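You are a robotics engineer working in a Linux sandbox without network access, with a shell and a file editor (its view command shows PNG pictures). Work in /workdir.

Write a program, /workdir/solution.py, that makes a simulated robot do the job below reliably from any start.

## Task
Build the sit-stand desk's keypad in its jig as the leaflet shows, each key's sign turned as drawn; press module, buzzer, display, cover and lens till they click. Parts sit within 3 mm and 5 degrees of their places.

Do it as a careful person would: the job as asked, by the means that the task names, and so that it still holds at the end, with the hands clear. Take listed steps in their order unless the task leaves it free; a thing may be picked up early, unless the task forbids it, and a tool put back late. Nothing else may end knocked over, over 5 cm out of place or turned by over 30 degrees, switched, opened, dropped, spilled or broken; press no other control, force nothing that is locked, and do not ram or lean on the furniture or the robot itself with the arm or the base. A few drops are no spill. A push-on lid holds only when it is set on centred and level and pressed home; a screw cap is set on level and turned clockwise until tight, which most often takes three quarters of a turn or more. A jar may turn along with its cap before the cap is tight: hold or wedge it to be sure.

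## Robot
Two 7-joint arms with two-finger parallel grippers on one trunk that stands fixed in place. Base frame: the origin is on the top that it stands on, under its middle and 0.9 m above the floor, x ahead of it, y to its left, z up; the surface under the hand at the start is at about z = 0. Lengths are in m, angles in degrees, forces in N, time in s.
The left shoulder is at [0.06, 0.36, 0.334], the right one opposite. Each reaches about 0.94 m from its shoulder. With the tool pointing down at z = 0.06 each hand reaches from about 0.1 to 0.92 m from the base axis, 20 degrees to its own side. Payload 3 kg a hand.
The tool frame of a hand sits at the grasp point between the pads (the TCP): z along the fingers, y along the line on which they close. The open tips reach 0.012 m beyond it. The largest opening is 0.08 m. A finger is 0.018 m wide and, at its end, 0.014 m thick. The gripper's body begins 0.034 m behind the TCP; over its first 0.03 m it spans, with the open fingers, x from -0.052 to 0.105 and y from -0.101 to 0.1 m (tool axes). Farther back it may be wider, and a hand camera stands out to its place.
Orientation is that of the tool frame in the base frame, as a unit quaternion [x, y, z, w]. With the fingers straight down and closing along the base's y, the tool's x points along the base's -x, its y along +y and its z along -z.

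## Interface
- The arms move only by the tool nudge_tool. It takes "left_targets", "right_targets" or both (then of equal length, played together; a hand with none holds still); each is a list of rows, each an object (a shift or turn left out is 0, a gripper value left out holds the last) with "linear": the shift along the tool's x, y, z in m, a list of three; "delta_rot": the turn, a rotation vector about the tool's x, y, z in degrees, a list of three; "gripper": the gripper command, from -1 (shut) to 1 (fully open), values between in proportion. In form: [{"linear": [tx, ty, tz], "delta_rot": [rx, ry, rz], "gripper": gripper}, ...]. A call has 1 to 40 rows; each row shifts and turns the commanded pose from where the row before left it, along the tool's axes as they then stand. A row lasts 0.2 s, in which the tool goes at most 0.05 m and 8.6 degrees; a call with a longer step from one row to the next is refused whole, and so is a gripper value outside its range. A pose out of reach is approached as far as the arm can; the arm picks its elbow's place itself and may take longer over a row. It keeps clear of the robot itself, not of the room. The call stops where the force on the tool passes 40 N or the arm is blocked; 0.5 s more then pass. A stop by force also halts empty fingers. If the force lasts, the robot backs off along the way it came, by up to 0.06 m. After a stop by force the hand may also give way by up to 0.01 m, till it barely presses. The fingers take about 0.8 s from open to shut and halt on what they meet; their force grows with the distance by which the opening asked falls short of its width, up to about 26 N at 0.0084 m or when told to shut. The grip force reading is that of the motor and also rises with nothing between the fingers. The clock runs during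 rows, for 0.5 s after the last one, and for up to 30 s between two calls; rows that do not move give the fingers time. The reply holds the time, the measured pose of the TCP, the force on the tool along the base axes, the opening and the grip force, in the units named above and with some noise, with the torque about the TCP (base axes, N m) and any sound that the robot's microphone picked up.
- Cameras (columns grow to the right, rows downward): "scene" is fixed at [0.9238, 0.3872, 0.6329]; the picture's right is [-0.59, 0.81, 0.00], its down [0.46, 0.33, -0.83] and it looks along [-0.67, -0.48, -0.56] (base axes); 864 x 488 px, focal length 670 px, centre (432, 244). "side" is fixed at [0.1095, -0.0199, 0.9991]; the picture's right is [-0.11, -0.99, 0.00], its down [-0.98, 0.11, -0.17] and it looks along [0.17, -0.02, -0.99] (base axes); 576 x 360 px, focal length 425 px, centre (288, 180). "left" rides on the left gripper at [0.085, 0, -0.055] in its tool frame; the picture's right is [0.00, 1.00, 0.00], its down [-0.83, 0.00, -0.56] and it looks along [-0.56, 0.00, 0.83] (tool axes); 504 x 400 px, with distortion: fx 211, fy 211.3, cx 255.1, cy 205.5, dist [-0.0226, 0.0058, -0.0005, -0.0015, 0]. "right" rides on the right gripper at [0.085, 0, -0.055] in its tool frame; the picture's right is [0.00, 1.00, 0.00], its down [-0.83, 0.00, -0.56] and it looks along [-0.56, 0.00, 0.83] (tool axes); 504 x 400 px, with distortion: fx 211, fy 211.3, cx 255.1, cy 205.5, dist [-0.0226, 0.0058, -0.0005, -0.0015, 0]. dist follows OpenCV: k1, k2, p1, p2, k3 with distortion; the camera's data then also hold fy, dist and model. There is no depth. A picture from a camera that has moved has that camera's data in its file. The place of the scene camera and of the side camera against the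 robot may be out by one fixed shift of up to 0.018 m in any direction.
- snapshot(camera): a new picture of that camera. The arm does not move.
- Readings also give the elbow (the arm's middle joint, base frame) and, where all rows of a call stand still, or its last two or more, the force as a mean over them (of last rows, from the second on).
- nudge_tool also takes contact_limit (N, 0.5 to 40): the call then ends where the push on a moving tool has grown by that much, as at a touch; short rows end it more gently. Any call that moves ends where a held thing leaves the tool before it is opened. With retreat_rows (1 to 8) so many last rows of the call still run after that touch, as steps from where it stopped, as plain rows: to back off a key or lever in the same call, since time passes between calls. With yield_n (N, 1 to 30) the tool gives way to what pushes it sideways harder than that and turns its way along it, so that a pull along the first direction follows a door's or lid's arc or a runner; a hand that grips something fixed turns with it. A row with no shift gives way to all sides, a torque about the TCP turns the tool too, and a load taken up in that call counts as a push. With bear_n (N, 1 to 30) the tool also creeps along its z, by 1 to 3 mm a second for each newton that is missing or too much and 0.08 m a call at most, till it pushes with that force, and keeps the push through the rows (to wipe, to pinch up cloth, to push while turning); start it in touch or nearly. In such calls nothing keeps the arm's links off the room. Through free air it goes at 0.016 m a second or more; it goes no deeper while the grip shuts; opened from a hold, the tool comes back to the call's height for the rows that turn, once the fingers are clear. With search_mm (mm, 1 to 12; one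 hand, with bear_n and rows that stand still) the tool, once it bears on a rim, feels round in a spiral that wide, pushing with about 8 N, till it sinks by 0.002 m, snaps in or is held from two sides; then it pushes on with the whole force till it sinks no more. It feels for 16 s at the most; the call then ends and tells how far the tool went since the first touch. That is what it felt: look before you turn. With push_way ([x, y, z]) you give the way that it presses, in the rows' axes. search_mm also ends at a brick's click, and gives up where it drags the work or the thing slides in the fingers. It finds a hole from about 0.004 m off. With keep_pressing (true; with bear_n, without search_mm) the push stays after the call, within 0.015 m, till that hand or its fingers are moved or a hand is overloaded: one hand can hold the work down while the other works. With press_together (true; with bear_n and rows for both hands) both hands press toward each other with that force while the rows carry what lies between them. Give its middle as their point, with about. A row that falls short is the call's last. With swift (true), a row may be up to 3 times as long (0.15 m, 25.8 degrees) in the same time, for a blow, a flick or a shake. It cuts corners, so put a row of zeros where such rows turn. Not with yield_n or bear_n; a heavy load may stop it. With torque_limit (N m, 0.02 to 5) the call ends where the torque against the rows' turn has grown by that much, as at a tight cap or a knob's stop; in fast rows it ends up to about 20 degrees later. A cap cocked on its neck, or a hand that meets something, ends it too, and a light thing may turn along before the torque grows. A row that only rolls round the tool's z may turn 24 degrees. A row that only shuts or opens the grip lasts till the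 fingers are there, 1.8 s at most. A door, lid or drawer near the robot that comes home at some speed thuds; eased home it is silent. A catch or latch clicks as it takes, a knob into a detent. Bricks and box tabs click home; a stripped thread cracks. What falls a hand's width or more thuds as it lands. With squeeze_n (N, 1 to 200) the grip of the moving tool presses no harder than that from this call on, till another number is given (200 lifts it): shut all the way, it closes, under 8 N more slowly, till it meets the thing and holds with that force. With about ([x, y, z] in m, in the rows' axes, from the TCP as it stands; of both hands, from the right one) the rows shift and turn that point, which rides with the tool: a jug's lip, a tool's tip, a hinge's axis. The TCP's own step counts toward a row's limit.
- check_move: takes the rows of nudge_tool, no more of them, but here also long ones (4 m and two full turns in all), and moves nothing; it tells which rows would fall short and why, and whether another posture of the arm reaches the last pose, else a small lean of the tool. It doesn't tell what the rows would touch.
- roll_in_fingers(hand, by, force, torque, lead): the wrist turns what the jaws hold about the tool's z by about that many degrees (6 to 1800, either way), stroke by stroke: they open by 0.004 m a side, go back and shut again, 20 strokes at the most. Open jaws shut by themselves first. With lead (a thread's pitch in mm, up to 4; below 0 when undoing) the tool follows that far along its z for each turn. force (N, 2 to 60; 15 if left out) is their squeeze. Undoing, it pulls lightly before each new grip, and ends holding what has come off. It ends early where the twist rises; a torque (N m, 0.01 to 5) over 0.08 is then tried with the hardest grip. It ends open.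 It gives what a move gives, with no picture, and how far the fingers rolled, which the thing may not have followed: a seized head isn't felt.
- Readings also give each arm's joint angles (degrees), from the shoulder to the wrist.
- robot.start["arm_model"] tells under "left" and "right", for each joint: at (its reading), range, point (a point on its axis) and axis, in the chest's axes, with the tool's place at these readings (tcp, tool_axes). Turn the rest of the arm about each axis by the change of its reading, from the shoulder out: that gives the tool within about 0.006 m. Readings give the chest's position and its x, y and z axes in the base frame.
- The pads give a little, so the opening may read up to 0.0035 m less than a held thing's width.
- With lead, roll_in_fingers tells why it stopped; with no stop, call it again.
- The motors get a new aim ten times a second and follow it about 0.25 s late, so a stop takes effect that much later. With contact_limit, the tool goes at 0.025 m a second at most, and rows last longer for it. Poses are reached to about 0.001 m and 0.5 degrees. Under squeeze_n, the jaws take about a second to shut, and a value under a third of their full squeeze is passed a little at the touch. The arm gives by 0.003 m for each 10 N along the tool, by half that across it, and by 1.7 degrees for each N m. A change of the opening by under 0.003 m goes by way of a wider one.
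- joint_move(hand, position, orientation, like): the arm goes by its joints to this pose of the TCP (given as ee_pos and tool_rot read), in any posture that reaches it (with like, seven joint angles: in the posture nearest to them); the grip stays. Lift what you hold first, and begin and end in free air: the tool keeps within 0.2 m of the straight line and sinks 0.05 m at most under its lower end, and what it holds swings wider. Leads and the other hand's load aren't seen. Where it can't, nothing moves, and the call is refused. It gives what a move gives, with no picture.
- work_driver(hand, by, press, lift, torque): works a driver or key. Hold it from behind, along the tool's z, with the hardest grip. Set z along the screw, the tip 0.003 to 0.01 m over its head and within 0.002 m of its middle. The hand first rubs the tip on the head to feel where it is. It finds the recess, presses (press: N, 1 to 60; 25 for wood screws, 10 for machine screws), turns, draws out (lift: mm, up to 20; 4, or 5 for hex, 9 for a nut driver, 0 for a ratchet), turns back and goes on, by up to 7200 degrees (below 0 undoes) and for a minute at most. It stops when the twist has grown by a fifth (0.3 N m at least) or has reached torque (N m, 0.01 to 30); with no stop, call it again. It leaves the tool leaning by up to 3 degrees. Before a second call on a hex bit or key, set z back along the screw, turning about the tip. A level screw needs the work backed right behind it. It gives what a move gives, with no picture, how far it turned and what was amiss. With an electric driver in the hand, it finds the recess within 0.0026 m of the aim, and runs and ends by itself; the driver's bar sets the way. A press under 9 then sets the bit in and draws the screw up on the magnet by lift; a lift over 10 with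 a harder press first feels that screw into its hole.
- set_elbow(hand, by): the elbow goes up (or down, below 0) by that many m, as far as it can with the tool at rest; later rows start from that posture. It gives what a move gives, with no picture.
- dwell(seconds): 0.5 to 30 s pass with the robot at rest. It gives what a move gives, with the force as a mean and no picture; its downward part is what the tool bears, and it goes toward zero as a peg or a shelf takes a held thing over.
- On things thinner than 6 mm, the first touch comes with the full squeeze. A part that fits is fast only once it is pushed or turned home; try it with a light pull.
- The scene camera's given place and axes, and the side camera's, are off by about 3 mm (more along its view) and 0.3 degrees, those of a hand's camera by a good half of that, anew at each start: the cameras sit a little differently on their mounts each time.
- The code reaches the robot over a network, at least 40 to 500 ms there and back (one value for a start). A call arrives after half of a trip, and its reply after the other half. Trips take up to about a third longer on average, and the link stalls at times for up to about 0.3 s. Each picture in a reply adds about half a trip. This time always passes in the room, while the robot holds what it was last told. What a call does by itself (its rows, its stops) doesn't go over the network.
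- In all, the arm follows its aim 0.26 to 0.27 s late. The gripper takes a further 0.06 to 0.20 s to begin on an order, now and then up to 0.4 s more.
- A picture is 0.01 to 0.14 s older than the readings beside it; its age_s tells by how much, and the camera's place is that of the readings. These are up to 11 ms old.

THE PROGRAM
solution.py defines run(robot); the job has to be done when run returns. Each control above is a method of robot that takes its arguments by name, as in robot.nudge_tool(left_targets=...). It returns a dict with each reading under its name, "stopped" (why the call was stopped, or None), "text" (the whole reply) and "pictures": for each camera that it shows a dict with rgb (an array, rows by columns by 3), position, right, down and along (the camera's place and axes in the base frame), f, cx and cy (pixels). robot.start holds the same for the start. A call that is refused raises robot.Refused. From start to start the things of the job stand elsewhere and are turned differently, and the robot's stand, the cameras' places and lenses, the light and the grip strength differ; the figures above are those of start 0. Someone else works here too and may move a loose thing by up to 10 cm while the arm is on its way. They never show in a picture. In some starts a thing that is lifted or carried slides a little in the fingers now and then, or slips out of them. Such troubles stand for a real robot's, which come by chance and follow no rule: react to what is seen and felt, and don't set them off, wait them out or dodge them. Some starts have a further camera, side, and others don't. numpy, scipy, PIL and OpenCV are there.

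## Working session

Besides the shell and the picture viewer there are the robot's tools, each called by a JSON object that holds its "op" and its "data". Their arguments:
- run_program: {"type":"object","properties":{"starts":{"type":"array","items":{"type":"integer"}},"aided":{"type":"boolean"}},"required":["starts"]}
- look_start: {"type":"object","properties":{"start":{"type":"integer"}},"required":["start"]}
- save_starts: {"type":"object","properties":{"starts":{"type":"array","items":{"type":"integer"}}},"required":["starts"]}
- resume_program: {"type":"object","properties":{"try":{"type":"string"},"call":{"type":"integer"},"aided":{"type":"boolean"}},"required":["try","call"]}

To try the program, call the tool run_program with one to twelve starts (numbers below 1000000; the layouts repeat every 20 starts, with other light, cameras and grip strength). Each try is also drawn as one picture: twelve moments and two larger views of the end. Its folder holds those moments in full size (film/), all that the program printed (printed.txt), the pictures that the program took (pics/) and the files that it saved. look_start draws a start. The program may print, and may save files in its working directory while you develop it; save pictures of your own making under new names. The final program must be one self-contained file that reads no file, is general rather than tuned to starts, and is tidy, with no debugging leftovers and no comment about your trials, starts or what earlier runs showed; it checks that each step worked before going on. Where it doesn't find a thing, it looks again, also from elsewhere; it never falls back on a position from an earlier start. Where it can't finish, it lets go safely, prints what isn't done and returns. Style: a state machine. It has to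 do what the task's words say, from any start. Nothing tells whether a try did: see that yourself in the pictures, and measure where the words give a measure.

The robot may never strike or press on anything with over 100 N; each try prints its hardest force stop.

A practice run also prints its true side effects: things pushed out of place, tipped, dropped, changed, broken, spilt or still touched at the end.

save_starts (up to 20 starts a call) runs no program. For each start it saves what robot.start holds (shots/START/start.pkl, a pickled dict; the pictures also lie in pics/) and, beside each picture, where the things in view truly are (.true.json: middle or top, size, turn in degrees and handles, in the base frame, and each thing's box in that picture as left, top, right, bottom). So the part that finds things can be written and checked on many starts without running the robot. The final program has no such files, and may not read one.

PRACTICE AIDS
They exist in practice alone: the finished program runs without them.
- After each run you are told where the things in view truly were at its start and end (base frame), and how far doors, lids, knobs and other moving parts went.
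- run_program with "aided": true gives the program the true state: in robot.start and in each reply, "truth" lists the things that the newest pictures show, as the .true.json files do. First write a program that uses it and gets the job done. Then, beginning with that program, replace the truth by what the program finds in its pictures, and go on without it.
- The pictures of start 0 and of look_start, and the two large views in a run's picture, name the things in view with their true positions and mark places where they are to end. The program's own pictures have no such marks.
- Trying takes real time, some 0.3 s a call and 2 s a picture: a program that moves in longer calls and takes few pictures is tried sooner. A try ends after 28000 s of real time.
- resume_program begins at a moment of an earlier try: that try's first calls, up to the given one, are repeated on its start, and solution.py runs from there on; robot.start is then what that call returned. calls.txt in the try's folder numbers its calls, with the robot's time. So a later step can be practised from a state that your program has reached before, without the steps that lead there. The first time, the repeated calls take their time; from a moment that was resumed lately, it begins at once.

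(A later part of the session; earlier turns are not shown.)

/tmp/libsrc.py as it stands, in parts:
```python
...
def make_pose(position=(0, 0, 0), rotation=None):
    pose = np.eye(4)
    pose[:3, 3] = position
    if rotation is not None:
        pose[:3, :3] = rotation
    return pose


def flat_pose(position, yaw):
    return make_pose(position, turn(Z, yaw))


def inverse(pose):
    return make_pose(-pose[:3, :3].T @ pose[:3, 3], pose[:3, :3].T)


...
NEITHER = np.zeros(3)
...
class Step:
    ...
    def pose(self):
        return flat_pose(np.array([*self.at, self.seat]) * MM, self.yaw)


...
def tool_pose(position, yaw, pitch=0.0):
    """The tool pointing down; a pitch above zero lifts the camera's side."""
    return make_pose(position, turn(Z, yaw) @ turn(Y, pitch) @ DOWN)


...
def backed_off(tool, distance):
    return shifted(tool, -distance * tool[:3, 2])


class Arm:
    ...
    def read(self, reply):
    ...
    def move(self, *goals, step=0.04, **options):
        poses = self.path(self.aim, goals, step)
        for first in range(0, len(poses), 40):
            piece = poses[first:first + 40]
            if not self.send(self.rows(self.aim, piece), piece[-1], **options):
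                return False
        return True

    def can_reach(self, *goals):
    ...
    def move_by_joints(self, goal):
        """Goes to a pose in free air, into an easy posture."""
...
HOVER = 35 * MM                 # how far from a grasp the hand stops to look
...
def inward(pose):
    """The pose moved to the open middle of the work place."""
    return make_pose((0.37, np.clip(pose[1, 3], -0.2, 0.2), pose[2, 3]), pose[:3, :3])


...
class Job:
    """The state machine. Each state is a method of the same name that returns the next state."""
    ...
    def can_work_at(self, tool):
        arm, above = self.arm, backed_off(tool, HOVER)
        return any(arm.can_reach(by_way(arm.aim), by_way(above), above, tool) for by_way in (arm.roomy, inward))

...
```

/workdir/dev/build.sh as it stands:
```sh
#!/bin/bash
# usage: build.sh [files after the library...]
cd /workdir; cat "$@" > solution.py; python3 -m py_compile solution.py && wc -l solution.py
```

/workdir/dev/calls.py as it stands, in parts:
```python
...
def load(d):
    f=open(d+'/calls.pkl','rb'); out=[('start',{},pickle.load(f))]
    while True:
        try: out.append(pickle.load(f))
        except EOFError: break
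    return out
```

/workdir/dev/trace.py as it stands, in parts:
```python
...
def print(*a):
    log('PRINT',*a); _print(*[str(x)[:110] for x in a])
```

```bash
cd /workdir; grep -n "" runs/028_start53/log.txt | awk -F: '$1>44 && $1<135' | cut -c1-200
```

```text
45:CHECK #144 t=193.3 cpu=32 right circuit board
46:   placed circuit board -0.50 -0.70 -0.38 -0.39 0.01 0.05 0.87 2
47:NEXT_STEP #149 t=197.6 cpu=32 right circuit board
48:CHOOSE_GRASP #149 t=197.6 cpu=32 right radio module
49:   plan right radio module shift cost 3.1 open 79 grasp 184.31 301.47 25.06 21.83 11.05 116.84
50:INSPECT #150 t=197.6 cpu=45 right radio module
51:   measure radio module 156.24 298.84 8.90 0.00 0.00 33.25 0.71 moved 0.8 2
52:CHOOSE_GRASP #158 t=220.9 cpu=46 right radio module
53:   [162 check] left hand would fall short: row 14 (row 14: the arm would meet the robot's body; short by 0.019 m and 0.0 degrees; no clear postur
54:   [163 check] left hand would fall short: row 29 (row 29: the arm would meet the robot's body; short by 0.017 m and 0.0 degrees; no clear postur
55:   [164 check] left hand would fall short: row 16 (row 16: the arm would meet the robot's body; short by 0.013 m and 0.0 degrees; no clear postur
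56:   [165 check] left hand would fall short: row 33 (row 33: the arm would meet the robot's body; short by 0.015 m and 0.0 degrees; no clear postur
57:   [166 check] right hand would fall short: row 23 (row 23: the arm would meet the robot's body; short by 0.019 m and 0.0 degrees; no clear postu
58:   [167 check] right hand would fall short: row 32 (row 32: the arm would meet the robot's body; short by 0.016 m and 0.0 degrees; no clear postu
59:   [168 check] right hand would fall short: row 23 (row 23: the arm would meet the robot's body; short by 0.013 m and 0.0 degrees; no clear postu
60:   [169 check] right hand would fall short: row 33 (row 33: the arm would meet the robot's body; short by 0.014 m and 0.0 degrees; no clear postu
61:   [170 check] left hand would fall short: row 11 (row 11: the arm would meet the robot's body; short by 0.004 m and 0.0 degrees; no clear postur
62:   [171 check] left hand would fall short: row 28 (row 28: the arm would meet the robot's body; short by 0.005 m and 0.0 degrees; no clear postur
63:   [172 check] left hand would fall short: row 12 (row 12: the arm would meet the robot's body; short by 0.007 m and 0.0 degrees; no clear postur
64:   [173 check] left hand would fall short: row 30 (row 30: the arm would meet the robot's body; short by 0.007 m and 0.0 degrees; no clear postur
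65:   [174 check] right hand would fall short: row 23 (row 23: the arm would meet the robot's body; short by 0.004 m and 0.0 degrees; no clear postu
66:   plan right key dome shift cost 5.0 open 30 grasp 186.42 351.39 24.41 0.00 49.00 0.00
67:INSPECT #175 t=254.0 cpu=69 right radio module
68:   measure key dome 182.18 351.08 9.41 0.00 0.00 -0.00 0.79 moved 0.7 1
69:CHOOSE_GRASP #180 t=271.4 cpu=69 right radio module
70:   plan right key dome shift cost 2.2 open 30 grasp 187.07 351.08 24.46 0.00 49.00 -0.00
71:PICK #181 t=271.4 cpu=89 right radio module
72:   feel True  {'limit': 4, 'step': 0.004} 192.30 350.60 29.80 0.52 49.13 -0.38 [-0.6, -0.4, -0.4]
73:   settle [0.1, -0.2, 0.3] 0.1
74:   feel True  {'limit': 4} 187.40 350.40 23.50 -0.05 49.03 0.13 [-0.2, 0.3, 0.4]
75:   settle [0.5, -0.7, -0.8] 0.2
76:   settle [-0.3, -0.1, -0.9] 0.1
77:   settle [0.6, 0.7, 0.5] 0.2
78:   settle [0.5, 0.7, 0.3] 0.2
79:   closed 13.7
80:   feel True  {'limit': 8, 'step': 0.004} 187.90 350.90 37.60 -0.05 49.03 0.13 [-0.1, -0.5, 0.3]
81:LAY_DOWN #193 t=308.7 cpu=89 right radio module
82:   feel True   279.70 -15.50 27.60 -47.62 0.42 90.00 [-0.7, 0.3, 0.5]
83:   feel False  {'step': 0.001} 279.20 -15.10 24.50 -47.55 0.50 90.00 [-0.1, -0.6, 0.1]
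84:CHOOSE_GRASP #200 t=321.6 cpu=89 right radio module
85:   [203 check] left hand would fall short: row 14 (row 14: the arm would meet the robot's body; short by 0.007 m and 0.0 degrees; no clear postur
86:   [204 check] left hand would fall short: row 32 (row 32: the arm would meet the robot's body; short by 0.006 m and 0.0 degrees; no clear postur
87:   [205 check] right hand would fall short: row 23 (row 23: the arm would meet the robot's body; short by 0.004 m and 0.0 degrees; no clear postu
88:   [206 check] right hand would fall short: row 32 (row 32: the arm would meet the robot's body; short by 0.004 m and 0.0 degrees; no clear postu
89:RECONSIDER #206 t=345.9 cpu=107 right radio module
90:PRINT radio module: there is no way to take it
91:   [210 set_e] right hand out of reach, approached as far as the arm can: row 1
92:   unwound right 299.70 -618.90 203.40 -0.34 0.00 -0.11 [-156.0, 69.0, 106.0, 157.0, -68.0, 77.0, 1.0] -> 380.40 -150.20 300.10 0.11 0.23 0.00 [16.0, -28.0, 17.0, 151.0, 10.0, 57.0, 25.0]
93:SEARCH #211 t=360.2 cpu=107 right radio module
94:   found radio module 155.92 298.91 8.93 -0.00 -0.00 34.46 0.55
95:CHOOSE_GRASP #220 t=369.8 cpu=108 right radio module
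96:   [223 check] left hand would fall short: row 14 (row 14: the arm would meet the robot's body; short by 0.006 m and 0.0 degrees; no clear postur
97:   [224 check] left hand would fall short: row 32 (row 32: the arm would meet the robot's body; short by 0.006 m and 0.0 degrees; no clear postur
98:   plan right radio module shift cost 6.0 open 80 grasp 173.89 317.79 26.78 25.91 46.15 -29.32
99:INSPECT #225 t=398.5 cpu=126 right radio module
100:   measure radio module 156.20 298.86 9.02 -0.00 0.00 33.30 0.58 moved 0.3 2
101:CHOOSE_GRASP #232 t=410.9 cpu=127 right radio module
102:   [233 check] right hand would fall short: row 13, 14, 15, 16, 17, 18, 19, 20, 21, 22, 23, 24, 25, 26, 28 (row 13: the arm would meet the robot'
103:   plan right radio module shift cost 3.0 open 79 grasp 184.85 300.74 25.04 21.93 11.09 116.82
104:INSPECT #234 t=410.9 cpu=137 right radio module
105:   measure radio module 156.26 298.86 8.91 0.00 0.00 34.10 0.72 moved 0.1 2
106:CHOOSE_GRASP #241 t=431.8 cpu=138 right radio module
107:   plan right radio module shift cost 1.4 open 79 grasp 184.64 300.98 25.01 21.84 11.02 116.78
108:PICK #242 t=431.8 cpu=149 right radio module
109:   feel True  {'limit': 4, 'step': 0.004} 186.60 299.10 31.60 21.97 11.33 117.05 [-0.6, 0.5, -0.1]
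110:   settle [-0.1, 0.4, 0.7] 0.4
111:   feel True  {'limit': 4} 185.20 301.60 25.20 21.56 10.91 117.11 [-0.2, -0.3, 0.2]
112:   closed 16.6
113:   feel True  {'limit': 8, 'step': 0.004} 185.10 301.00 37.20 21.56 10.91 117.11 [-0.1, 0.1, -1.1]
114:LAY_DOWN #250 t=459.9 cpu=149 right radio module
115:   feel True   290.60 32.70 29.30 20.83 -11.84 60.00 [-0.3, -0.1, 0.6]
116:   feel False  {'step': 0.001} 290.90 32.00 24.90 20.83 -11.84 60.00 [-0.2, 0.2, 1.0]
117:CHOOSE_GRASP #257 t=470.6 cpu=149 right radio module
118:   [258 check] right hand would fall short: row 9 (row 9: the arm would meet the other arm; short by 0.015 m and 2.0 degrees; another posture of 
119:   [259 check] right hand would fall short: row 16 (row 16: the arm would meet the other arm; short by 0.015 m and 0.0 degrees; another posture o
120:   [260 check] right hand would fall short: row 20, 21 (row 20: the arm would meet the other arm; short by 0.003 m and 2.0 degrees; no clear post
121:   [261 check] right hand would fall short: row 28 (row 28: the arm would meet the other arm; short by 0.018 m and 0.0 degrees; no clear posture 
122:   [262 check] right hand would fall short: row 13 (row 13: the arm would meet the other arm; short by 0.017 m and 4.0 degrees; another posture o
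123:   [263 check] right hand would fall short: row 20 (row 20: the arm would meet the other arm; short by 0.018 m and 0.0 degrees; another posture o
124:   [264 check] right hand would fall short: row 30, 31, 32, 33, 35 (row 30: the arm would meet the robot's body; short by 0.007 m and 7.0 degrees
125:   [265 check] right hand would fall short: row 21, 22 (row 21: the arm would meet the other arm; short by 0.017 m and 0.0 degrees; no clear post
126:   [266 check] right hand would fall short: row 9 (row 9: the arm would meet the other arm; short by 0.012 m and 2.0 degrees; another posture of 
127:   [267 check] right hand would fall short: row 16 (row 16: the arm would meet the other arm; short by 0.014 m and 0.0 degrees; another posture o
128:   [268 check] right hand would fall short: row 21 (row 21: the arm would meet the other arm; short by 0.012 m and 6.0 degrees; no clear posture 
129:   [269 check] right hand would fall short: row 28 (row 28: the arm would meet the other arm; short by 0.016 m and 0.0 degrees; no clear posture 
130:   [270 check] right hand would fall short: row 9 (row 9: the arm would meet the other arm; short by 0.016 m and 3.0 degrees; no clear posture re
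131:   [271 check] right hand would fall short: row 16 (row 16: the arm would meet the other arm; short by 0.017 m and 0.0 degrees; no clear posture 
132:   [272 check] right hand would fall short: row 13 (row 13: the arm would meet the other arm; short by 0.015 m and 4.0 degrees; another posture o
133:   [273 check] right hand would fall short: row 20 (row 20: the arm would meet the other arm; short by 0.016 m and 0.0 degrees; another posture o
134:   [274 check] right hand would fall short: row 32, 33, 35 (row 32: the arm would meet the robot's body; short by 0.008 m and 7.0 degrees; no cle
```

View /workdir/runs/028_start53/film.png

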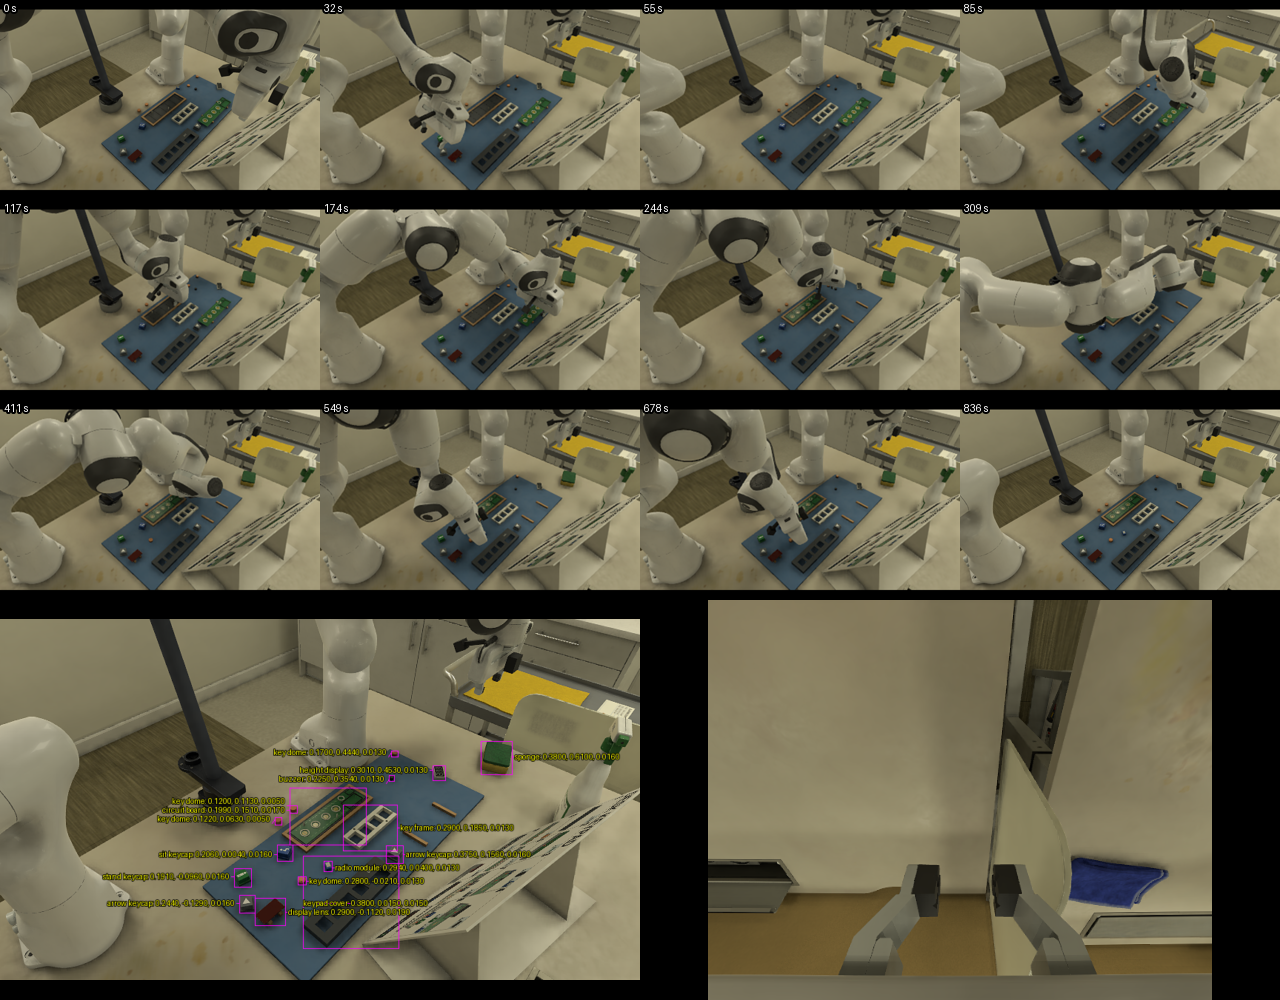

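```bash
cd /workdir; grep -n "" runs/023_start33/log.txt | awk -F: '$1>44 && $1<125' | cut -c1-170 | grep -v "settle\|feel"; python3 - <<'E'
import json,glob
for s in range(20):
    t=json.load(open(glob.glob(f'/workdir/shots/{s}/pics/*scene.true.json')[0]))
    t=t if isinstance(t,list) else t.get('things',t)
    b=[x for x in t if 'board' in str(x.get('name',''))]
    print(s,[ (round(x.get('middle',x.get('top'))[0]-0.18,3),round(x.get('middle',x.get('top'))[1]-0.135,3)) for x in b],end='; ')
E
```

```text
45:INSPECT #145 t=165.2 cpu=40 right radio module
46:   measure radio module 156.59 298.72 8.93 0.00 0.00 34.44 0.76 moved 0.5 2
47:CHOOSE_GRASP #153 t=183.7 cpu=40 right radio module
48:   plan right radio module shift cost 1.3 open 79 grasp 185.22 300.70 24.74 22.00 11.05 116.67
49:PICK #154 t=183.7 cpu=51 right radio module
55:   closed 16.8
57:LAY_DOWN #164 t=210.5 cpu=51 right radio module
59:CHOOSE_GRASP #170 t=218.5 cpu=52 right radio module
60:   plan right radio module direct cost 1.9 open 26 grasp 279.41 -18.97 23.55 -0.93 -0.62 29.78
61:INSPECT #172 t=218.5 cpu=52 right radio module
62:   measure radio module 277.76 -15.86 9.07 0.00 -0.00 29.52 0.68 moved 4.0 2
63:CHOOSE_GRASP #179 t=225.6 cpu=52 right radio module
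64:   plan right radio module direct cost 0.3 open 26 grasp 277.76 -15.86 24.57 0.00 -0.00 29.52
65:PICK #180 t=225.6 cpu=52 right radio module
70:   closed 11.0
72:CARRY #189 t=237.9 cpu=52 right radio module
73:   inhand [-0.0, 0.0, -0.1] [0.0, 1.4, -0.0] 0.62 37
74:   inhand [-1.3, -0.0, 0.8] [0.0, -3.4, -0.0] 0.85 37
75:   guide circuit board 0.02 0.01 -0.81 0.00 -0.00 0.18
76:INSERT #192 t=240.9 cpu=52 right radio module
78:   [197 nudge] heard: snap
80:   bear None 14  -1.25 0.58 0.06 -0.08 0.21 -0.09 [1.1, 0.4, 4.9]
81:CHECK #201 t=252.7 cpu=52 right radio module
82:   guide circuit board -1.05 0.38 -0.82 -0.00 -0.00 -0.01
83:   placed radio module 0.29 0.06 0.93 0.26 0.28 -0.37 0.71 2
84:NEXT_STEP #206 t=254.7 cpu=52 right radio module
85:CHOOSE_GRASP #206 t=254.7 cpu=52 right buzzer
86:   plan right buzzer direct cost 5.4 open 25 grasp 227.54 352.60 24.60 -0.00 -0.00 150.00
87:INSPECT #208 t=254.7 cpu=52 right buzzer
88:   measure buzzer 224.62 354.43 8.97 -0.00 -0.00 0.01 0.69 moved 0.5 1
89:CHOOSE_GRASP #212 t=259.6 cpu=52 right buzzer
90:   plan right buzzer direct cost 3.8 open 25 grasp 227.22 352.93 24.47 -0.00 -0.00 150.01
91:PICK #213 t=259.6 cpu=52 right buzzer
95:   closed 11.0
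97:CARRY #221 t=270.5 cpu=52 right buzzer
98:   inhand [-0.2, 0.0, 0.3] [0.0, 3.0, -0.0] 0.84 38
99:   inhand [-0.9, -0.0, 0.7] [0.0, 1.3, -0.0] 0.81 38
100:   guide circuit board -1.07 0.16 -0.85 -0.00 -0.01 -0.06
101:INSERT #224 t=273.4 cpu=52 right buzzer
103:   [229 nudge] heard: snap
105:   bear None 14  -0.73 -0.40 0.07 0.08 0.02 0.03 [0.2, -1.7, 4.2]
106:CHECK #233 t=284.8 cpu=52 right buzzer
107:   guide circuit board -1.16 -0.27 -0.87 -0.00 -0.01 -0.10
108:   placed buzzer -0.45 0.04 0.32 -0.42 -0.24 -0.00 0.74 2
109:NEXT_STEP #238 t=286.9 cpu=52 right buzzer
110:CHOOSE_GRASP #238 t=286.9 cpu=52 right display
111:   plan left display shift cost 1.6 open 60 grasp 301.94 453.39 24.24 -12.45 15.65 38.50
112:INSPECT #241 t=295.9 cpu=53 left display
113:   measure display 300.82 452.75 9.05 0.00 -0.00 127.94 0.78 moved 0.3 2
114:CHOOSE_GRASP #249 t=303.3 cpu=53 left display
115:   plan left display shift cost -0.4 open 60 grasp 301.69 453.43 24.29 -12.30 15.77 37.94
116:PICK #250 t=303.3 cpu=54 left display
120:   closed 45.5
122:LAY_DOWN #258 t=314.4 cpu=54 left display
124:CHOOSE_GRASP #264 t=325.2 cpu=54 left displayTraceback (most recent call last):
  File "<stdin>", line 6, in <module>
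TypeError: 'NoneType' object is not subscriptable
```

```bash
cd /workdir; python3 - <<'E'
import json,glob
t=json.load(open(glob.glob('/workdir/shots/0/pics/*scene.true.json')[0])); print(type(t), str(t)[:400])
parts=('board','module','buzzer','display','dome','frame','keycap','cover','lens')
for s in range(20):
    seen={}
    for f in glob.glob(f'/workdir/shots/{s}/pics/*.true.json'):
        t=json.load(open(f)); t=t if isinstance(t,list) else t['things']
        for x in t:
            if not any(p in x['name'] for p in parts):
                p=[v for k,v in x.items() if k.startswith(('middle','top','pos','cent'))]
                seen[x['name']]=(p[0] if p else None,x.get('size'))
    print(s,'; '.join(f'{k} {[round(a,2) for a in v[0]] if v[0] else None} h{v[1][2]:.2f}' for k,v in seen.items() if v[1]))
E
```

```text
<class 'dict'> {'time_s': 0.0, 'things': [{'name': 'circuit board', 'centre': [0.43, 0.085, 0.019], 'size': [0.202, 0.05, 0.005], 'yaw': -90.0, 'tilt': 0, 'foot_top_z': [0.016, 0.021], 'box': [388, 359, 551, 460]}, {'name': 'key dome', 'centre': [0.428, -0.05, 0.013], 'size': [0.016, 0.016, 0.01], 'yaw': -112.0, 'tilt': 0, 'foot_top_z': [0.008, 0.018], 'box': [375, 355, 387, 367]}, {'name': 'key dome', 'centre':
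0 
1 
2 keypad leaflet [0.57, 0.05, 0.13] h0.27
3 
4 keypad leaflet [0.62, 0.07, 0.13] h0.27
5 
6 
7 
8 keypad leaflet [0.62, -0.02, 0.13] h0.27
9 keypad leaflet [0.62, 0.01, 0.13] h0.27
10 
11 spray bottle [0.66, 0.33, 0.14] h0.27
12 
13 
14 
15 
16 
17 
18 
19 
```

```bash
cd /workdir; cat > dev/x_park.py <<'E'


# ================= development only: reach near the other arm's base for several parkings
def run(robot):
    job = Job(robot); right, left = job.arms
    spots = [(0.186, 0.239), (0.186, 0.207), (0.2, 0.3), (0.22, 0.36), (0.2, 0.43)]
    def table(tag):
        print(tag, 'L', np.round(left.pose[:3, 3], 2), np.round(left.joints), 'R', np.round(right.joints))
        for x, y in spots:
            print('   ', x, y, ''.join('#' if job.can_work_at(tool_pose((x, y, 0.032), yaw)) else '.' for yaw in range(0, 360, 45)))
    table('as is')
    left.read(robot.set_elbow(hand='left', by=0.3)); left.aim = left.pose; table('elbow up')
    for x, y, z, yaw in ((0.2, 0.69, 0.25, 0), (0.06, 0.72, 0.25, 45), (-0.1, 0.68, 0.25, 60)):
        left.move(tool_pose((x, y, z), yaw)); table('moved')
    left.move(tool_pose((0.06, 0.72, 0.25), 45), left.rest)
    right.move(tool_pose((0.38, -0.1, 0.2), 0)); right.move_by_joints(tool_pose((0.38, -0.15, 0.3), 0)); table('right easy')
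E
dev/build.sh src/[a-z]_*.py dev/x_park.py; sed -n 250,260p runs/028_start53/calls.txt | cut -c1-150
```

```text
2136 solution.py
250 459.9 s nudge_tool
251 460.2 s check_move
252 460.5 s check_move
253 463.9 s nudge_tool
254 465.5 s nudge_tool
255 467.7 s nudge_tool
256 469.4 s nudge_tool
257 470.6 s nudge_tool
258 470.9 s check_move
259 471.2 s check_move
260 471.5 s check_move
```

{"op": "resume_program", "data": {"try": "028_start53", "call": 257, "aided": true}}

```text
start 53: the program ran to its end; ended at 615 s after 454 calls; force stops 0; side effects: none; picture: runs/031_start53/film.png
truly, at the start (base frame, m): circuit board middle [0.38, 0.285, 0.019], turned -90.0 degrees; key dome middle [0.122, 0.063, 0.005], turned -59.0 degrees; key dome middle [0.17, 0.444, 0.013], turned 48.0 degrees; key dome middle [0.12, 0.113, 0.005], turned -105.0 degrees; key dome middle [0.182, 0.351, 0.013], turned -90.0 degrees; key frame middle [0.29, 0.185, 0.013], turned -90.0 degrees; arrow keycap middle [0.375, 0.156, 0.016], turned -84.0 degrees; arrow keycap middle [0.244, -0.129, 0.016], turned 54.0 degrees; sit keycap middle [0.206, 0.004, 0.016], turned 116.0 degrees; stand keycap middle [0.191, -0.096, 0.016], turned -15.0 degrees; radio module middle [0.156, 0.299, 0.013], turned -146.0 degrees; buzzer middle [0.225, 0.354, 0.013], turned -75.0 degrees; height display middle [0.301, 0.453, 0.013], turned 128.0 degrees; keypad cover middle [0.38, 0.015, 0.015], turned -90.0 degrees; display lens middle [0.29, -0.112, 0.019], turned -90.0 degrees; keypad leaflet middle [0.583, 0.145, 0.133], turned -101.0 degrees
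truly, at the end (base frame, m): circuit board middle [0.2, 0.151, 0.017], turned -90.0 degrees; key dome middle [0.122, 0.063, 0.005], turned -59.0 degrees; key dome middle [0.17, 0.444, 0.013], turned 48.0 degrees; key dome middle [0.12, 0.113, 0.005], turned -105.0 degrees; key dome middle [0.279, -0.02, 0.013], turned -1.0 degrees; key frame middle [0.29, 0.185, 0.013], turned -90.0 degrees; arrow keycap middle [0.375, 0.156, 0.016], turned -84.0 degrees; arrow keycap middle [0.244, -0.129, 0.016], turned 54.0 degrees; sit keycap middle [0.206, 0.004, 0.016], turned 116.0 degrees; stand keycap middle [0.191, -0.096, 0.016], turned -15.0 degrees; radio module middle [0.297, 0.044, 0.013], turned 150.0 degrees; buzzer middle [0.225, 0.354, 0.013], turned -75.0 degrees; height display middle [0.301, 0.453, 0.013], turned 128.0 degrees; keypad cover middle [0.38, 0.015, 0.015], turned -90.0 degrees; display lens middle [0.29, -0.112, 0.019], turned -90.0 degrees; sponge middle [0.38, 0.61, 0.016]
truly, parts that move: spray bottle trigger turns from 0 (shut) to 20 (open) degrees: -0 at the start, -0 to -0 on the way, -0 at the end
as is L [0.3  0.62 0.2 ] [-44. -21.  -4. 163.  -2.  38. -46.] R [ 54.  22.   6. 158.   4. -24.  -5.]
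    0.186 0.239 ........
    0.186 0.207 #.###.#.
    0.2 0.3 ........
    0.22 0.36 ........
    0.2 0.43 ........
elbow up L [0.3  0.62 0.2 ] [-44. -21.  -4. 163.  -2.  38. -46.] R [ 54.  22.   6. 158.   4. -24.  -5.]
    0.186 0.239 ........
    0.186 0.207 #.###.#.
    0.2 0.3 ........
    0.22 0.36 ........
    0.2 0.43 ........
moved L [0.2  0.69 0.25] [-53. -28. -15. 159.  -9.  49. -60.] R [ 54.  22.   6. 158.   4. -24.  -5.]
    0.186 0.239 ........
    0.186 0.207 #.###.#.
    0.2 0.3 ........
    0.22 0.36 ........
    0.2 0.43 ........
moved L [0.06 0.72 0.25] [-72. -28. -19. 159. -12.  48. -36.] R [ 54.  22.   6. 158.   4. -24.  -5.]
    0.186 0.239 ........
    0.186 0.207 #.###.#.
    0.2 0.3 ........
    0.22 0.36 ........
    0.2 0.43 ........
moved L [-0.1   0.68  0.25] [-87. -30. -31. 158. -20.  50. -41.] R [ 54.  22.   6. 158.   4. -24.  -5.]
    0.186 0.239 #.###...
    0.186 0.207 #.###.#.
    0.2 0.3 ........
    0.22 0.36 ........
    0.2 0.43 ........
right easy L [0.3  0.62 0.2 ] [-44. -21.  -4. 163.  -2.  38. -46.] R [ 16. -28.  17. 151.  10.  57.  25.]
    0.186 0.239 ........
    0.186 0.207 #.###.#.
    0.2 0.3 ........
    0.22 0.36 ........
    0.2 0.43 ........
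```

```bash
cd /workdir; python3 - <<'E'
import cv2,glob,numpy as np,json
ims=[cv2.resize(cv2.imread(glob.glob(f'/workdir/shots/{s}/pics/*scene.png')[0]),(432,244),interpolation=cv2.INTER_AREA) for s in range(20)]
cv2.imwrite('v/rooms.png',np.vstack([np.hstack(ims[i:i+4]) for i in range(0,20,4)]))
for s in range(20):
    for f in glob.glob(f'/workdir/shots/{s}/pics/*.true.json'):
        b=[x for x in json.load(open(f))['things'] if 'board' in x['name']]
        if b: print(s,(round(b[0]['centre'][0]-0.18,3),round(b[0]['centre'][1]-0.135,3)),end='; '); break
E
```

```text
0 (0.25, -0.05); 1 (0.25, 0.05); 2 (0.2, 0.1); 3 (0.25, 0.05); 4 (0.25, 0.05); 5 (0.25, 0.05); 6 (0.25, -0.05); 7 (0.25, 0.05); 8 (0.25, -0.05); 9 (0.25, 0.05); 10 (0.2, 0.1); 11 (0.25, -0.05); 12 (0.25, -0.05); 13 (0.2, 0.15); 14 (0.25, 0.05); 15 (0.25, -0.05); 16 (0.2, 0.0); 17 (0.25, -0.05); 18 (0.25, 0.05); 19 (0.25, 0.05); 
```

View /workdir/v/rooms.png

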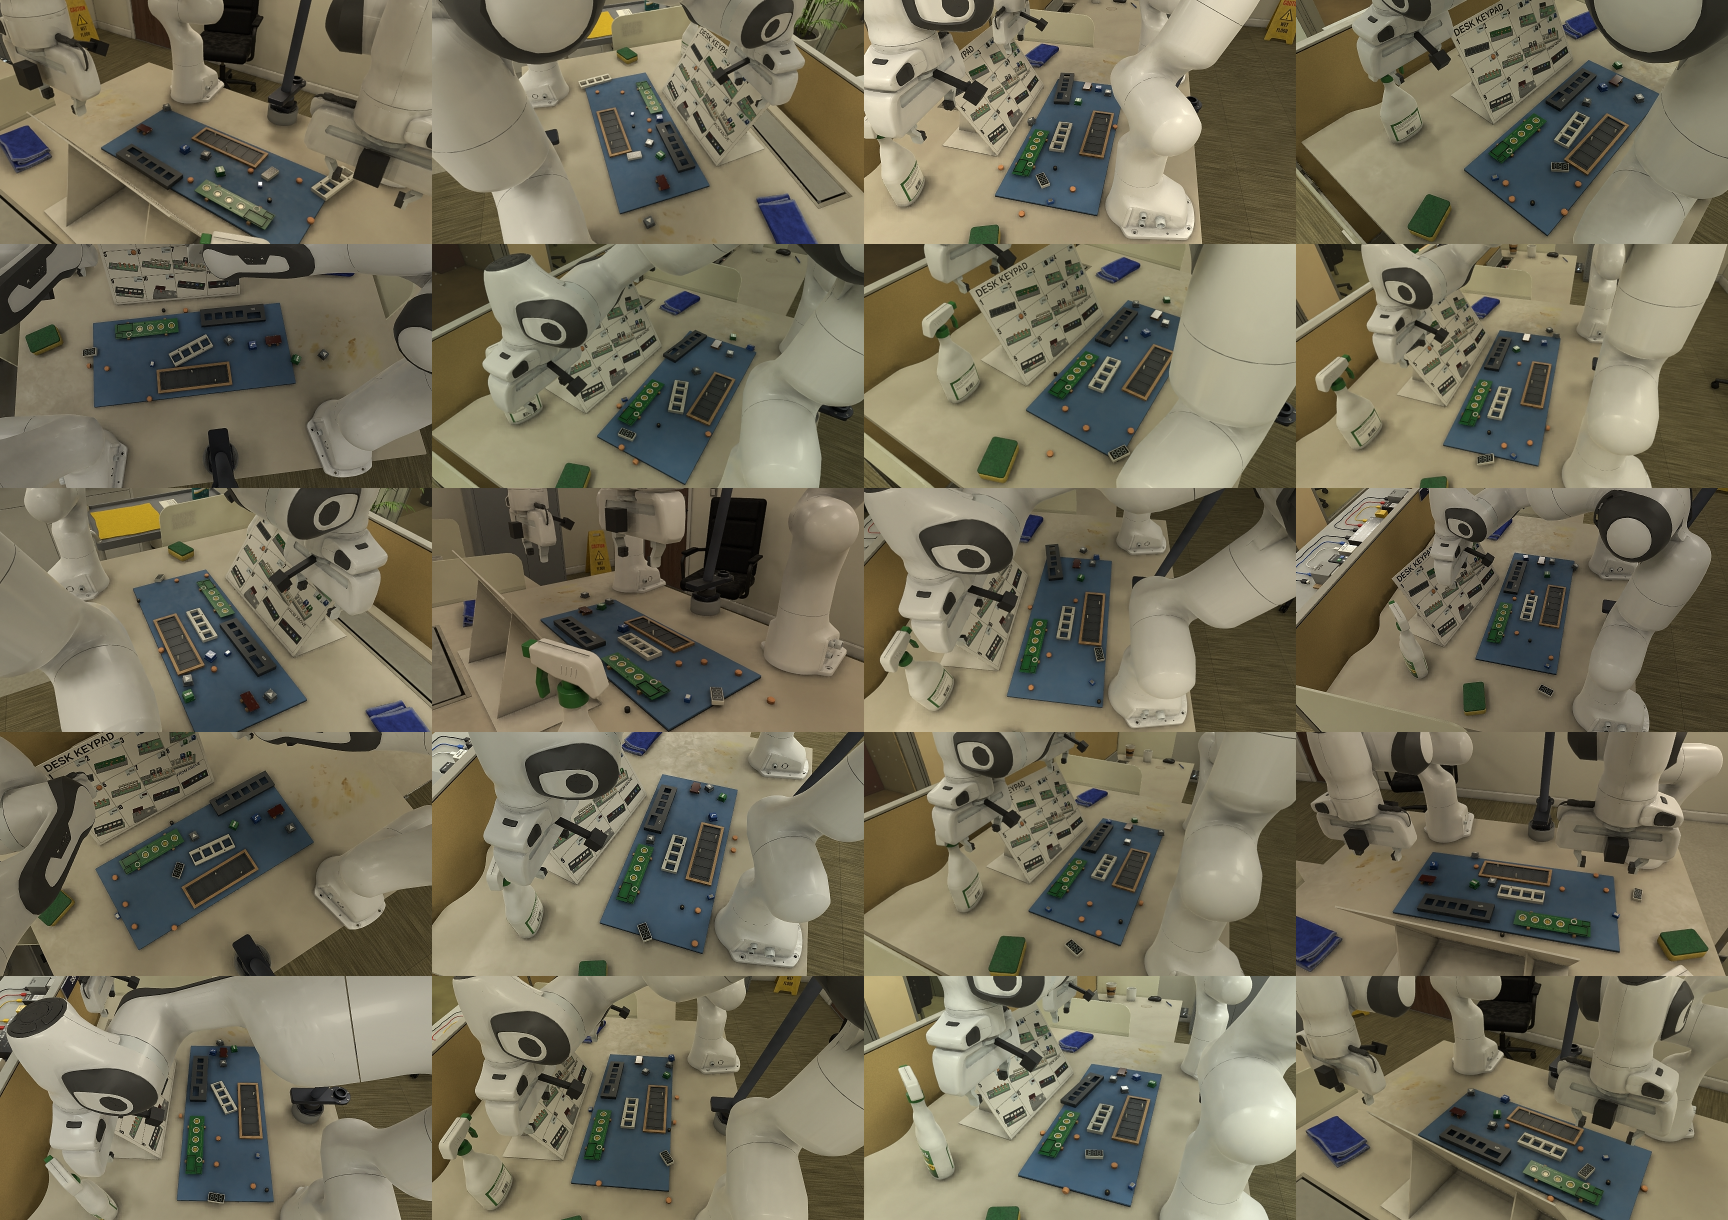

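```bash
cd /workdir; cat > dev/x_park.py <<'E'


# ================= development only: reach near the other arm's base for several parkings
def run(robot):
    job = Job(robot); right, left = job.arms
    spots = [(0.186, 0.239), (0.186, 0.26), (0.2, 0.3), (0.22, 0.36), (0.2, 0.43)]
    def table(tag):
        print(tag, 'L', np.round(left.pose[:3, 3], 2), np.round(left.joints), ' '.join(''.join('#' if right.can_reach(inward(right.aim), inward(backed_off(t, HOVER)), backed_off(t, HOVER), t) else '.' for t in [tool_pose((x, y, 0.032), yaw) for yaw in range(0, 360, 45)]) for x, y in spots))
    def swung(angle):
        base = make_pose(left.shoulder)
        return base @ flat_pose(NEITHER, angle) @ inverse(base) @ left.rest
    for a in (70, 90, 110, 130):
        t = left.move(*[swung(b) for b in np.linspace(a - (70 if a == 70 else 20), a, 4)[1:]]); table('rows %d %s' % (a, t))
    left.move(*[swung(b) for b in (100, 70, 35, 0)]); print('back', np.round(left.joints))
    goal = swung(90)
    r = robot.joint_move(hand='left', position=goal[:3, 3].tolist(), orientation=Rotation.from_matrix(goal[:3, :3]).as_quat().tolist(), like=[-134, -21, -4, 163, -2, 38, -46])
    left.read(r); left.aim = left.pose; table('joints 90')
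    left.move(*[swung(b) for b in (70, 35, 0)]); print('back', np.round(left.joints))
E
dev/build.sh src/[a-z]_*.py dev/x_park.py
```

```text
2138 solution.py
```

{"op": "resume_program", "data": {"try": "028_start53", "call": 257, "aided": true}}

```text
start 53: the program ran to its end; ended at 548 s after 207 calls; force stops 0; side effects: none; picture: runs/032_start53/film.png
truly, at the start (base frame, m): circuit board middle [0.38, 0.285, 0.019], turned -90.0 degrees; key dome middle [0.122, 0.063, 0.005], turned -59.0 degrees; key dome middle [0.17, 0.444, 0.013], turned 48.0 degrees; key dome middle [0.12, 0.113, 0.005], turned -105.0 degrees; key dome middle [0.182, 0.351, 0.013], turned -90.0 degrees; key frame middle [0.29, 0.185, 0.013], turned -90.0 degrees; arrow keycap middle [0.375, 0.156, 0.016], turned -84.0 degrees; arrow keycap middle [0.244, -0.129, 0.016], turned 54.0 degrees; sit keycap middle [0.206, 0.004, 0.016], turned 116.0 degrees; stand keycap middle [0.191, -0.096, 0.016], turned -15.0 degrees; radio module middle [0.156, 0.299, 0.013], turned -146.0 degrees; buzzer middle [0.225, 0.354, 0.013], turned -75.0 degrees; height display middle [0.301, 0.453, 0.013], turned 128.0 degrees; keypad cover middle [0.38, 0.015, 0.015], turned -90.0 degrees; display lens middle [0.29, -0.112, 0.019], turned -90.0 degrees; keypad leaflet middle [0.583, 0.145, 0.133], turned -101.0 degrees
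truly, at the end (base frame, m): circuit board middle [0.2, 0.151, 0.017], turned -90.0 degrees; key dome middle [0.122, 0.063, 0.005], turned -59.0 degrees; key dome middle [0.17, 0.444, 0.013], turned 48.0 degrees; key dome middle [0.12, 0.113, 0.005], turned -105.0 degrees; key dome middle [0.279, -0.02, 0.013], turned -1.0 degrees; key frame middle [0.29, 0.185, 0.013], turned -90.0 degrees; arrow keycap middle [0.375, 0.156, 0.016], turned -84.0 degrees; arrow keycap middle [0.244, -0.129, 0.016], turned 54.0 degrees; sit keycap middle [0.206, 0.004, 0.016], turned 116.0 degrees; stand keycap middle [0.191, -0.096, 0.016], turned -15.0 degrees; radio module middle [0.297, 0.044, 0.013], turned 150.0 degrees; buzzer middle [0.225, 0.354, 0.013], turned -75.0 degrees; height display middle [0.301, 0.453, 0.013], turned 128.0 degrees; keypad cover middle [0.38, 0.015, 0.015], turned -90.0 degrees; display lens middle [0.29, -0.112, 0.019], turned -90.0 degrees; blue assembly board middle [0.285, 0.15, 0.008], turned -90.0 degrees
rows 70 True L [-0.1   0.68  0.2 ] [-90. -23. -31. 162. -18.  40. -34.] #.##.... ........ ........ ........ ........
rows 90 True L [-0.2  0.6  0.2] [-103.  -25.  -38.  162.  -24.   41.  -31.] #.##.... ...#.... ........ ........ ........
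rows 110 True L [-0.27  0.5   0.2 ] [-118.  -26.  -44.  161.  -27.   42.  -28.] #.##.... ...#.... ........ ........ ........
rows 130 True L [-0.29  0.38  0.2 ] [-133.  -30.  -50.  161.  -33.   44.  -23.] #.##.... ...#.... ........ ........ ........
back [-44. -20.  -4. 162.  -2.  38. -45.]
joints 90 L [-0.2  0.6  0.2] [-135.  -21.   -3.  163.   -2.   38.  -46.] #.##.... ...#.... ........ ....#... ........
back [-75. -23.  31. 162.  19.  40. -61.]
```

```bash
cd /workdir; grep -n "" runs/028_start44/log.txt | awk -F: '$1>69 && $1<135' | cut -c1-170; grep -n "" runs/028_start67/log.txt | awk -F: '$1>193 && $1<222' | cut -c1-170; grep -n "def locate_mat" -A32 src/d_search.py
```

```text
70:NEXT_STEP #198 t=296.0 cpu=35 right radio module
71:CHOOSE_GRASP #198 t=296.0 cpu=35 right buzzer
72:   plan right buzzer shift cost 21.1 open 18 grasp 491.37 129.47 15.89 -22.00 -38.11 150.00
73:INSPECT #199 t=296.0 cpu=37 right buzzer
74:   measure buzzer 494.03 127.72 9.90 172.86 -50.20 -32.39 0.80 moved 0.2 2
75:CHOOSE_GRASP #206 t=306.9 cpu=37 right buzzer
76:   plan right buzzer shift cost 19.4 open 18 grasp 491.13 129.39 15.86 -22.00 -38.11 150.00
77:PICK #207 t=306.9 cpu=38 right buzzer
78:   feel False  {'limit': 4, 'step': 0.004} 484.80 131.60 22.90 -22.33 -37.63 149.77 [-0.2, -0.4, 1.4]
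79:PRINT buzzer: the fingers met something on the way down
80:RECOVER #209 t=312.7 cpu=38 right buzzer
81:CHOOSE_GRASP #210 t=314.5 cpu=38 right buzzer
82:   plan right buzzer shift cost 20.9 open 18 grasp 491.13 126.04 15.86 22.00 -38.10 -150.00
83:INSPECT #211 t=314.5 cpu=39 right buzzer
84:   measure buzzer 493.81 127.46 9.92 164.51 -73.05 -47.88 0.84 moved 0.3 2
85:CHOOSE_GRASP #218 t=324.9 cpu=40 right buzzer
86:   plan right buzzer shift cost 19.3 open 18 grasp 490.91 125.78 15.89 22.00 -38.11 -150.00
87:PICK #219 t=324.9 cpu=40 right buzzer
88:   feel False  {'limit': 4, 'step': 0.004} 484.70 124.00 22.70 22.04 -38.14 -150.25 [2.6, 0.5, 0.5]
89:PRINT buzzer: the fingers met something on the way down
90:RECOVER #221 t=330.7 cpu=40 right buzzer
91:CHOOSE_GRASP #222 t=332.5 cpu=40 right buzzer
92:   [226 set_e] right hand out of reach, approached as far as the arm can: row 1
93:   unwound right 463.50 110.80 48.50 22.05 -38.00 -150.13 [24.0, 39.0, 24.0, 116.0, -131.0, 27.0, -46.0] -> 379.70 -150.30 299.70 0.00 0.00 0.23 [16.0, -28.0, 16.0, 15
94:   plan left buzzer shift cost 21.4 open 18 grasp 490.91 125.78 15.89 22.00 -38.11 -150.00
95:INSPECT #230 t=351.2 cpu=42 left buzzer
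96:   measure buzzer 494.04 127.19 9.90 141.61 -111.12 -76.24 0.85 moved 0.3 2
97:CHOOSE_GRASP #238 t=364.3 cpu=42 left buzzer
98:   plan left buzzer shift cost 18.9 open 18 grasp 491.13 125.51 15.87 22.00 -38.11 -150.01
99:PICK #239 t=364.3 cpu=43 left buzzer
100:   feel False  {'limit': 4, 'step': 0.004} 484.30 120.70 23.10 21.84 -37.93 -150.01 [-0.8, 0.5, 1.8]
101:PRINT buzzer: the fingers met something on the way down
102:RECOVER #241 t=370.2 cpu=43 left buzzer
103:CHOOSE_GRASP #242 t=372.0 cpu=43 left buzzer
104:   plan left buzzer shift cost 21.1 open 25 grasp 493.09 127.44 15.40 -4.66 -17.39 -15.01
105:INSPECT #243 t=372.0 cpu=45 left buzzer
106:   measure buzzer 494.89 127.33 9.77 -66.98 -161.94 135.07 0.74 moved 0.9 2
107:CHOOSE_GRASP #251 t=386.9 cpu=45 left buzzer
108:   plan left buzzer shift cost 18.4 open 25 grasp 493.20 127.71 16.43 -4.09 -17.54 -15.13
109:PICK #252 t=386.9 cpu=46 left buzzer
110:   feel True  {'limit': 4, 'step': 0.004} 491.90 128.30 23.10 -4.27 -17.89 -15.37 [-0.7, -0.1, -0.3]
111:   settle [-0.3, 0.5, -0.5] 0.3
112:   feel True  {'limit': 4} 493.10 127.50 17.30 -3.82 -17.37 -15.13 [0.6, -0.8, -0.2]
113:   settle [0.1, -0.0, 0.8] 0.3
114:   closed 9.9
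115:   feel True  {'limit': 8, 'step': 0.004} 493.10 128.10 28.40 -3.93 -17.48 -15.01 [-0.3, -0.2, -0.2]
116:LAY_DOWN #261 t=404.6 cpu=46 left buzzer
117:   [262 check] left hand would fall short: row 33, 34, 35, 36, 37, 38, 39 (row 33: joint 5 at its end (1 is at the shoulder); short by 0.008 m an
118:   [263 check] left hand would fall short: row 29, 30, 31, 32, 33, 34, 35 (row 29: joint 5 at its end (1 is at the shoulder); short by 0.002 m an
119:   feel True   355.60 191.60 28.20 -49.87 -0.18 89.64 [0.0, -0.3, 0.3]
120:   feel False  {'step': 0.001} 355.50 191.20 22.90 -49.87 -0.18 89.64 [0.1, -0.1, 0.7]
121:CHOOSE_GRASP #270 t=420.2 cpu=46 left buzzer
122:SEARCH #270 t=420.2 cpu=46 left buzzer
123:   found buzzer 358.72 187.49 14.68 90.00 0.05 -179.97 0.75
124:CHOOSE_GRASP #279 t=432.8 cpu=46 left buzzer
125:   plan left buzzer shift cost 3.5 open 25 grasp 358.72 178.61 26.21 44.00 0.02 -89.97
126:INSPECT #280 t=432.8 cpu=47 left buzzer
127:   measure buzzer 358.86 177.93 14.63 -90.00 -0.79 -179.50 0.68 moved 9.6 2
128:CHOOSE_GRASP #288 t=450.0 cpu=47 left buzzer
129:   plan left buzzer shift cost 1.8 open 25 grasp 358.81 184.18 25.00 -26.00 -0.23 -89.50
130:INSPECT #289 t=450.0 cpu=48 left buzzer
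131:   measure buzzer 358.95 188.04 14.68 90.00 -0.58 179.63 0.69 moved 10.1 2
132:CHOOSE_GRASP #296 t=459.3 cpu=48 left buzzer
133:   plan left buzzer shift cost 3.3 open 25 grasp 358.89 179.16 26.21 44.00 -0.28 -90.37
134:INSPECT #297 t=459.3 cpu=48 left buzzer
194:NEXT_STEP #377 t=471.9 cpu=39 right key dome
195:CHOOSE_GRASP #377 t=471.9 cpu=39 right key dome
196:   plan right key dome shift cost 9.2 open 23 grasp 186.62 233.11 14.57 -0.25 10.00 1.42
197:INSPECT #378 t=471.9 cpu=39 right key dome
198:   measure key dome 190.57 233.16 8.28 1.31 -89.99 90.83 0.59 moved 0.2 2
199:CHOOSE_GRASP #385 t=481.4 cpu=40 right key dome
200:   plan right key dome shift cost 7.4 open 30 grasp 186.78 233.10 14.40 -0.15 10.00 0.83
201:PICK #386 t=481.4 cpu=40 right key dome
202:   feel True  {'limit': 4, 'step': 0.004} 190.00 233.60 22.10 -0.18 10.33 0.69 [-0.3, 0.2, 0.4]
203:   settle [0.5, -0.5, -0.2] 0.3
204:   feel False  {'limit': 4} 188.00 233.00 21.50 0.06 9.87 0.69 [-0.2, -0.4, -0.8]
205:PRINT key dome: the fingers met something on the way down
206:RECOVER #392 t=491.1 cpu=40 right key dome
207:CHOOSE_GRASP #393 t=492.7 cpu=40 right key dome
208:   plan right key dome shift cost 8.8 open 30 grasp 187.69 233.11 19.52 -0.15 10.00 0.83
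209:INSPECT #394 t=492.7 cpu=40 right key dome
210:   measure key dome 190.51 233.20 8.20 1.06 -89.99 90.67 0.59 moved 0.1 2
211:CHOOSE_GRASP #401 t=498.9 cpu=41 right key dome
212:   plan right key dome shift cost 8.8 open 30 grasp 187.63 233.17 19.45 -0.12 10.00 0.67
213:PICK #402 t=498.9 cpu=41 right key dome
214:   feel True  {'limit': 4, 'step': 0.004} 189.00 233.00 26.80 -0.19 10.10 0.81 [-0.4, 1.0, 0.0]
215:   settle [0.3, 0.8, 0.6] 0.3
216:   feel True  {'limit': 4} 187.30 233.50 19.70 -0.26 10.10 0.35 [-1.0, -0.3, 0.1]
217:   closed 14.6
218:   feel True  {'limit': 8, 'step': 0.004} 187.30 233.40 31.70 -0.15 10.10 0.35 [0.2, 0.0, -0.5]
219:LAY_DOWN #410 t=512.0 cpu=41 right key dome
220:   feel True   339.20 -11.10 31.10 -50.23 0.25 89.82 [0.5, 0.3, -0.5]
221:   feel False  {'step': 0.001} 339.30 -11.30 24.90 -50.12 0.37 89.73 [-0.8, 0.5, -0.1]
95:def locate_mat(views):
96-    top = TopView(views, MAT_TOP)
97-    mask = ((likeness(top.rgb, MAT_COLOUR) > 0.4) & top.seen).astype(np.uint8)
98-    _, labels, stats, _ = cv2.connectedComponentsWithStats(cv2.morphologyEx(mask, cv2.MORPH_OPEN, np.ones((5, 5))))
99-    large = 1 + np.flatnonzero(stats[1:, cv2.CC_STAT_AREA] * top.CELL ** 2 > 0.04 ** 2)
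100-    if not len(large):
101-        return None
102-    centre, size, yaw = cv2.minAreaRect(np.argwhere(np.isin(labels, large))[:, ::-1].astype(np.float32))
103-    return Block(flat_pose([*top.place(centre), MAT_TOP - 1], yaw), np.r_[(np.array(size) + 1) * top.CELL / 2, 1])
104-
105-
106-def locate_leaflet(first, second):
107-    """The leaflet's stand as a block behind its printed face, from two pictures of it."""
108-    sift = cv2.SIFT_create(contrastThreshold=0.015)
109-    (spots1, marks1), (spots2, marks2) = (
110-        sift.detectAndCompute(cv2.cvtColor(view.rgb, cv2.COLOR_RGB2GRAY).astype(np.uint8), view.open)
111-        for view in (first, second))
112-    pairs = [a for a, b in cv2.BFMatcher().knnMatch(marks1, marks2, k=2) if a.distance < 0.85 * b.distance]
113-    rays1 = first.rays([spots1[pair.queryIdx].pt for pair in pairs])
114-    rays2 = second.rays([spots2[pair.trainIdx].pt for pair in pairs])
115-    across, base = np.cross(rays1, rays2), second.eye - first.eye
116-    lengths = (np.cross(base, rays2) * across).sum(1) / ((across ** 2).sum(1) + 1e-12)
117-    points = first.eye + rays1 * lengths[:, None]
118-    points = points[(np.abs(unit(across) @ base) < 3 * MM) & (lengths > 0) & (lengths < 0.7) & (points[:, 2] > 0.03)]
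119-    if len(points) < 12:
120-        return None
121-    triples = points[np.random.default_rng(0).integers(len(points), size=(500, 3))]
122-    normals = unit(np.cross(triples[:, 1] - triples[:, 0], triples[:, 2] - triples[:, 0]))
123-    near = np.abs(normals @ points.T - (normals * triples[:, 0]).sum(1, keepdims=True)) < 3 * MM
124-    face = points[near[(near.sum(1) * (np.abs(normals[:, 0]) > 0.5)).argmax()]]
125-    if len(face) < 12:
126-        return None
127-    normal = np.linalg.svd(face - face.mean(0))[2][2]
```

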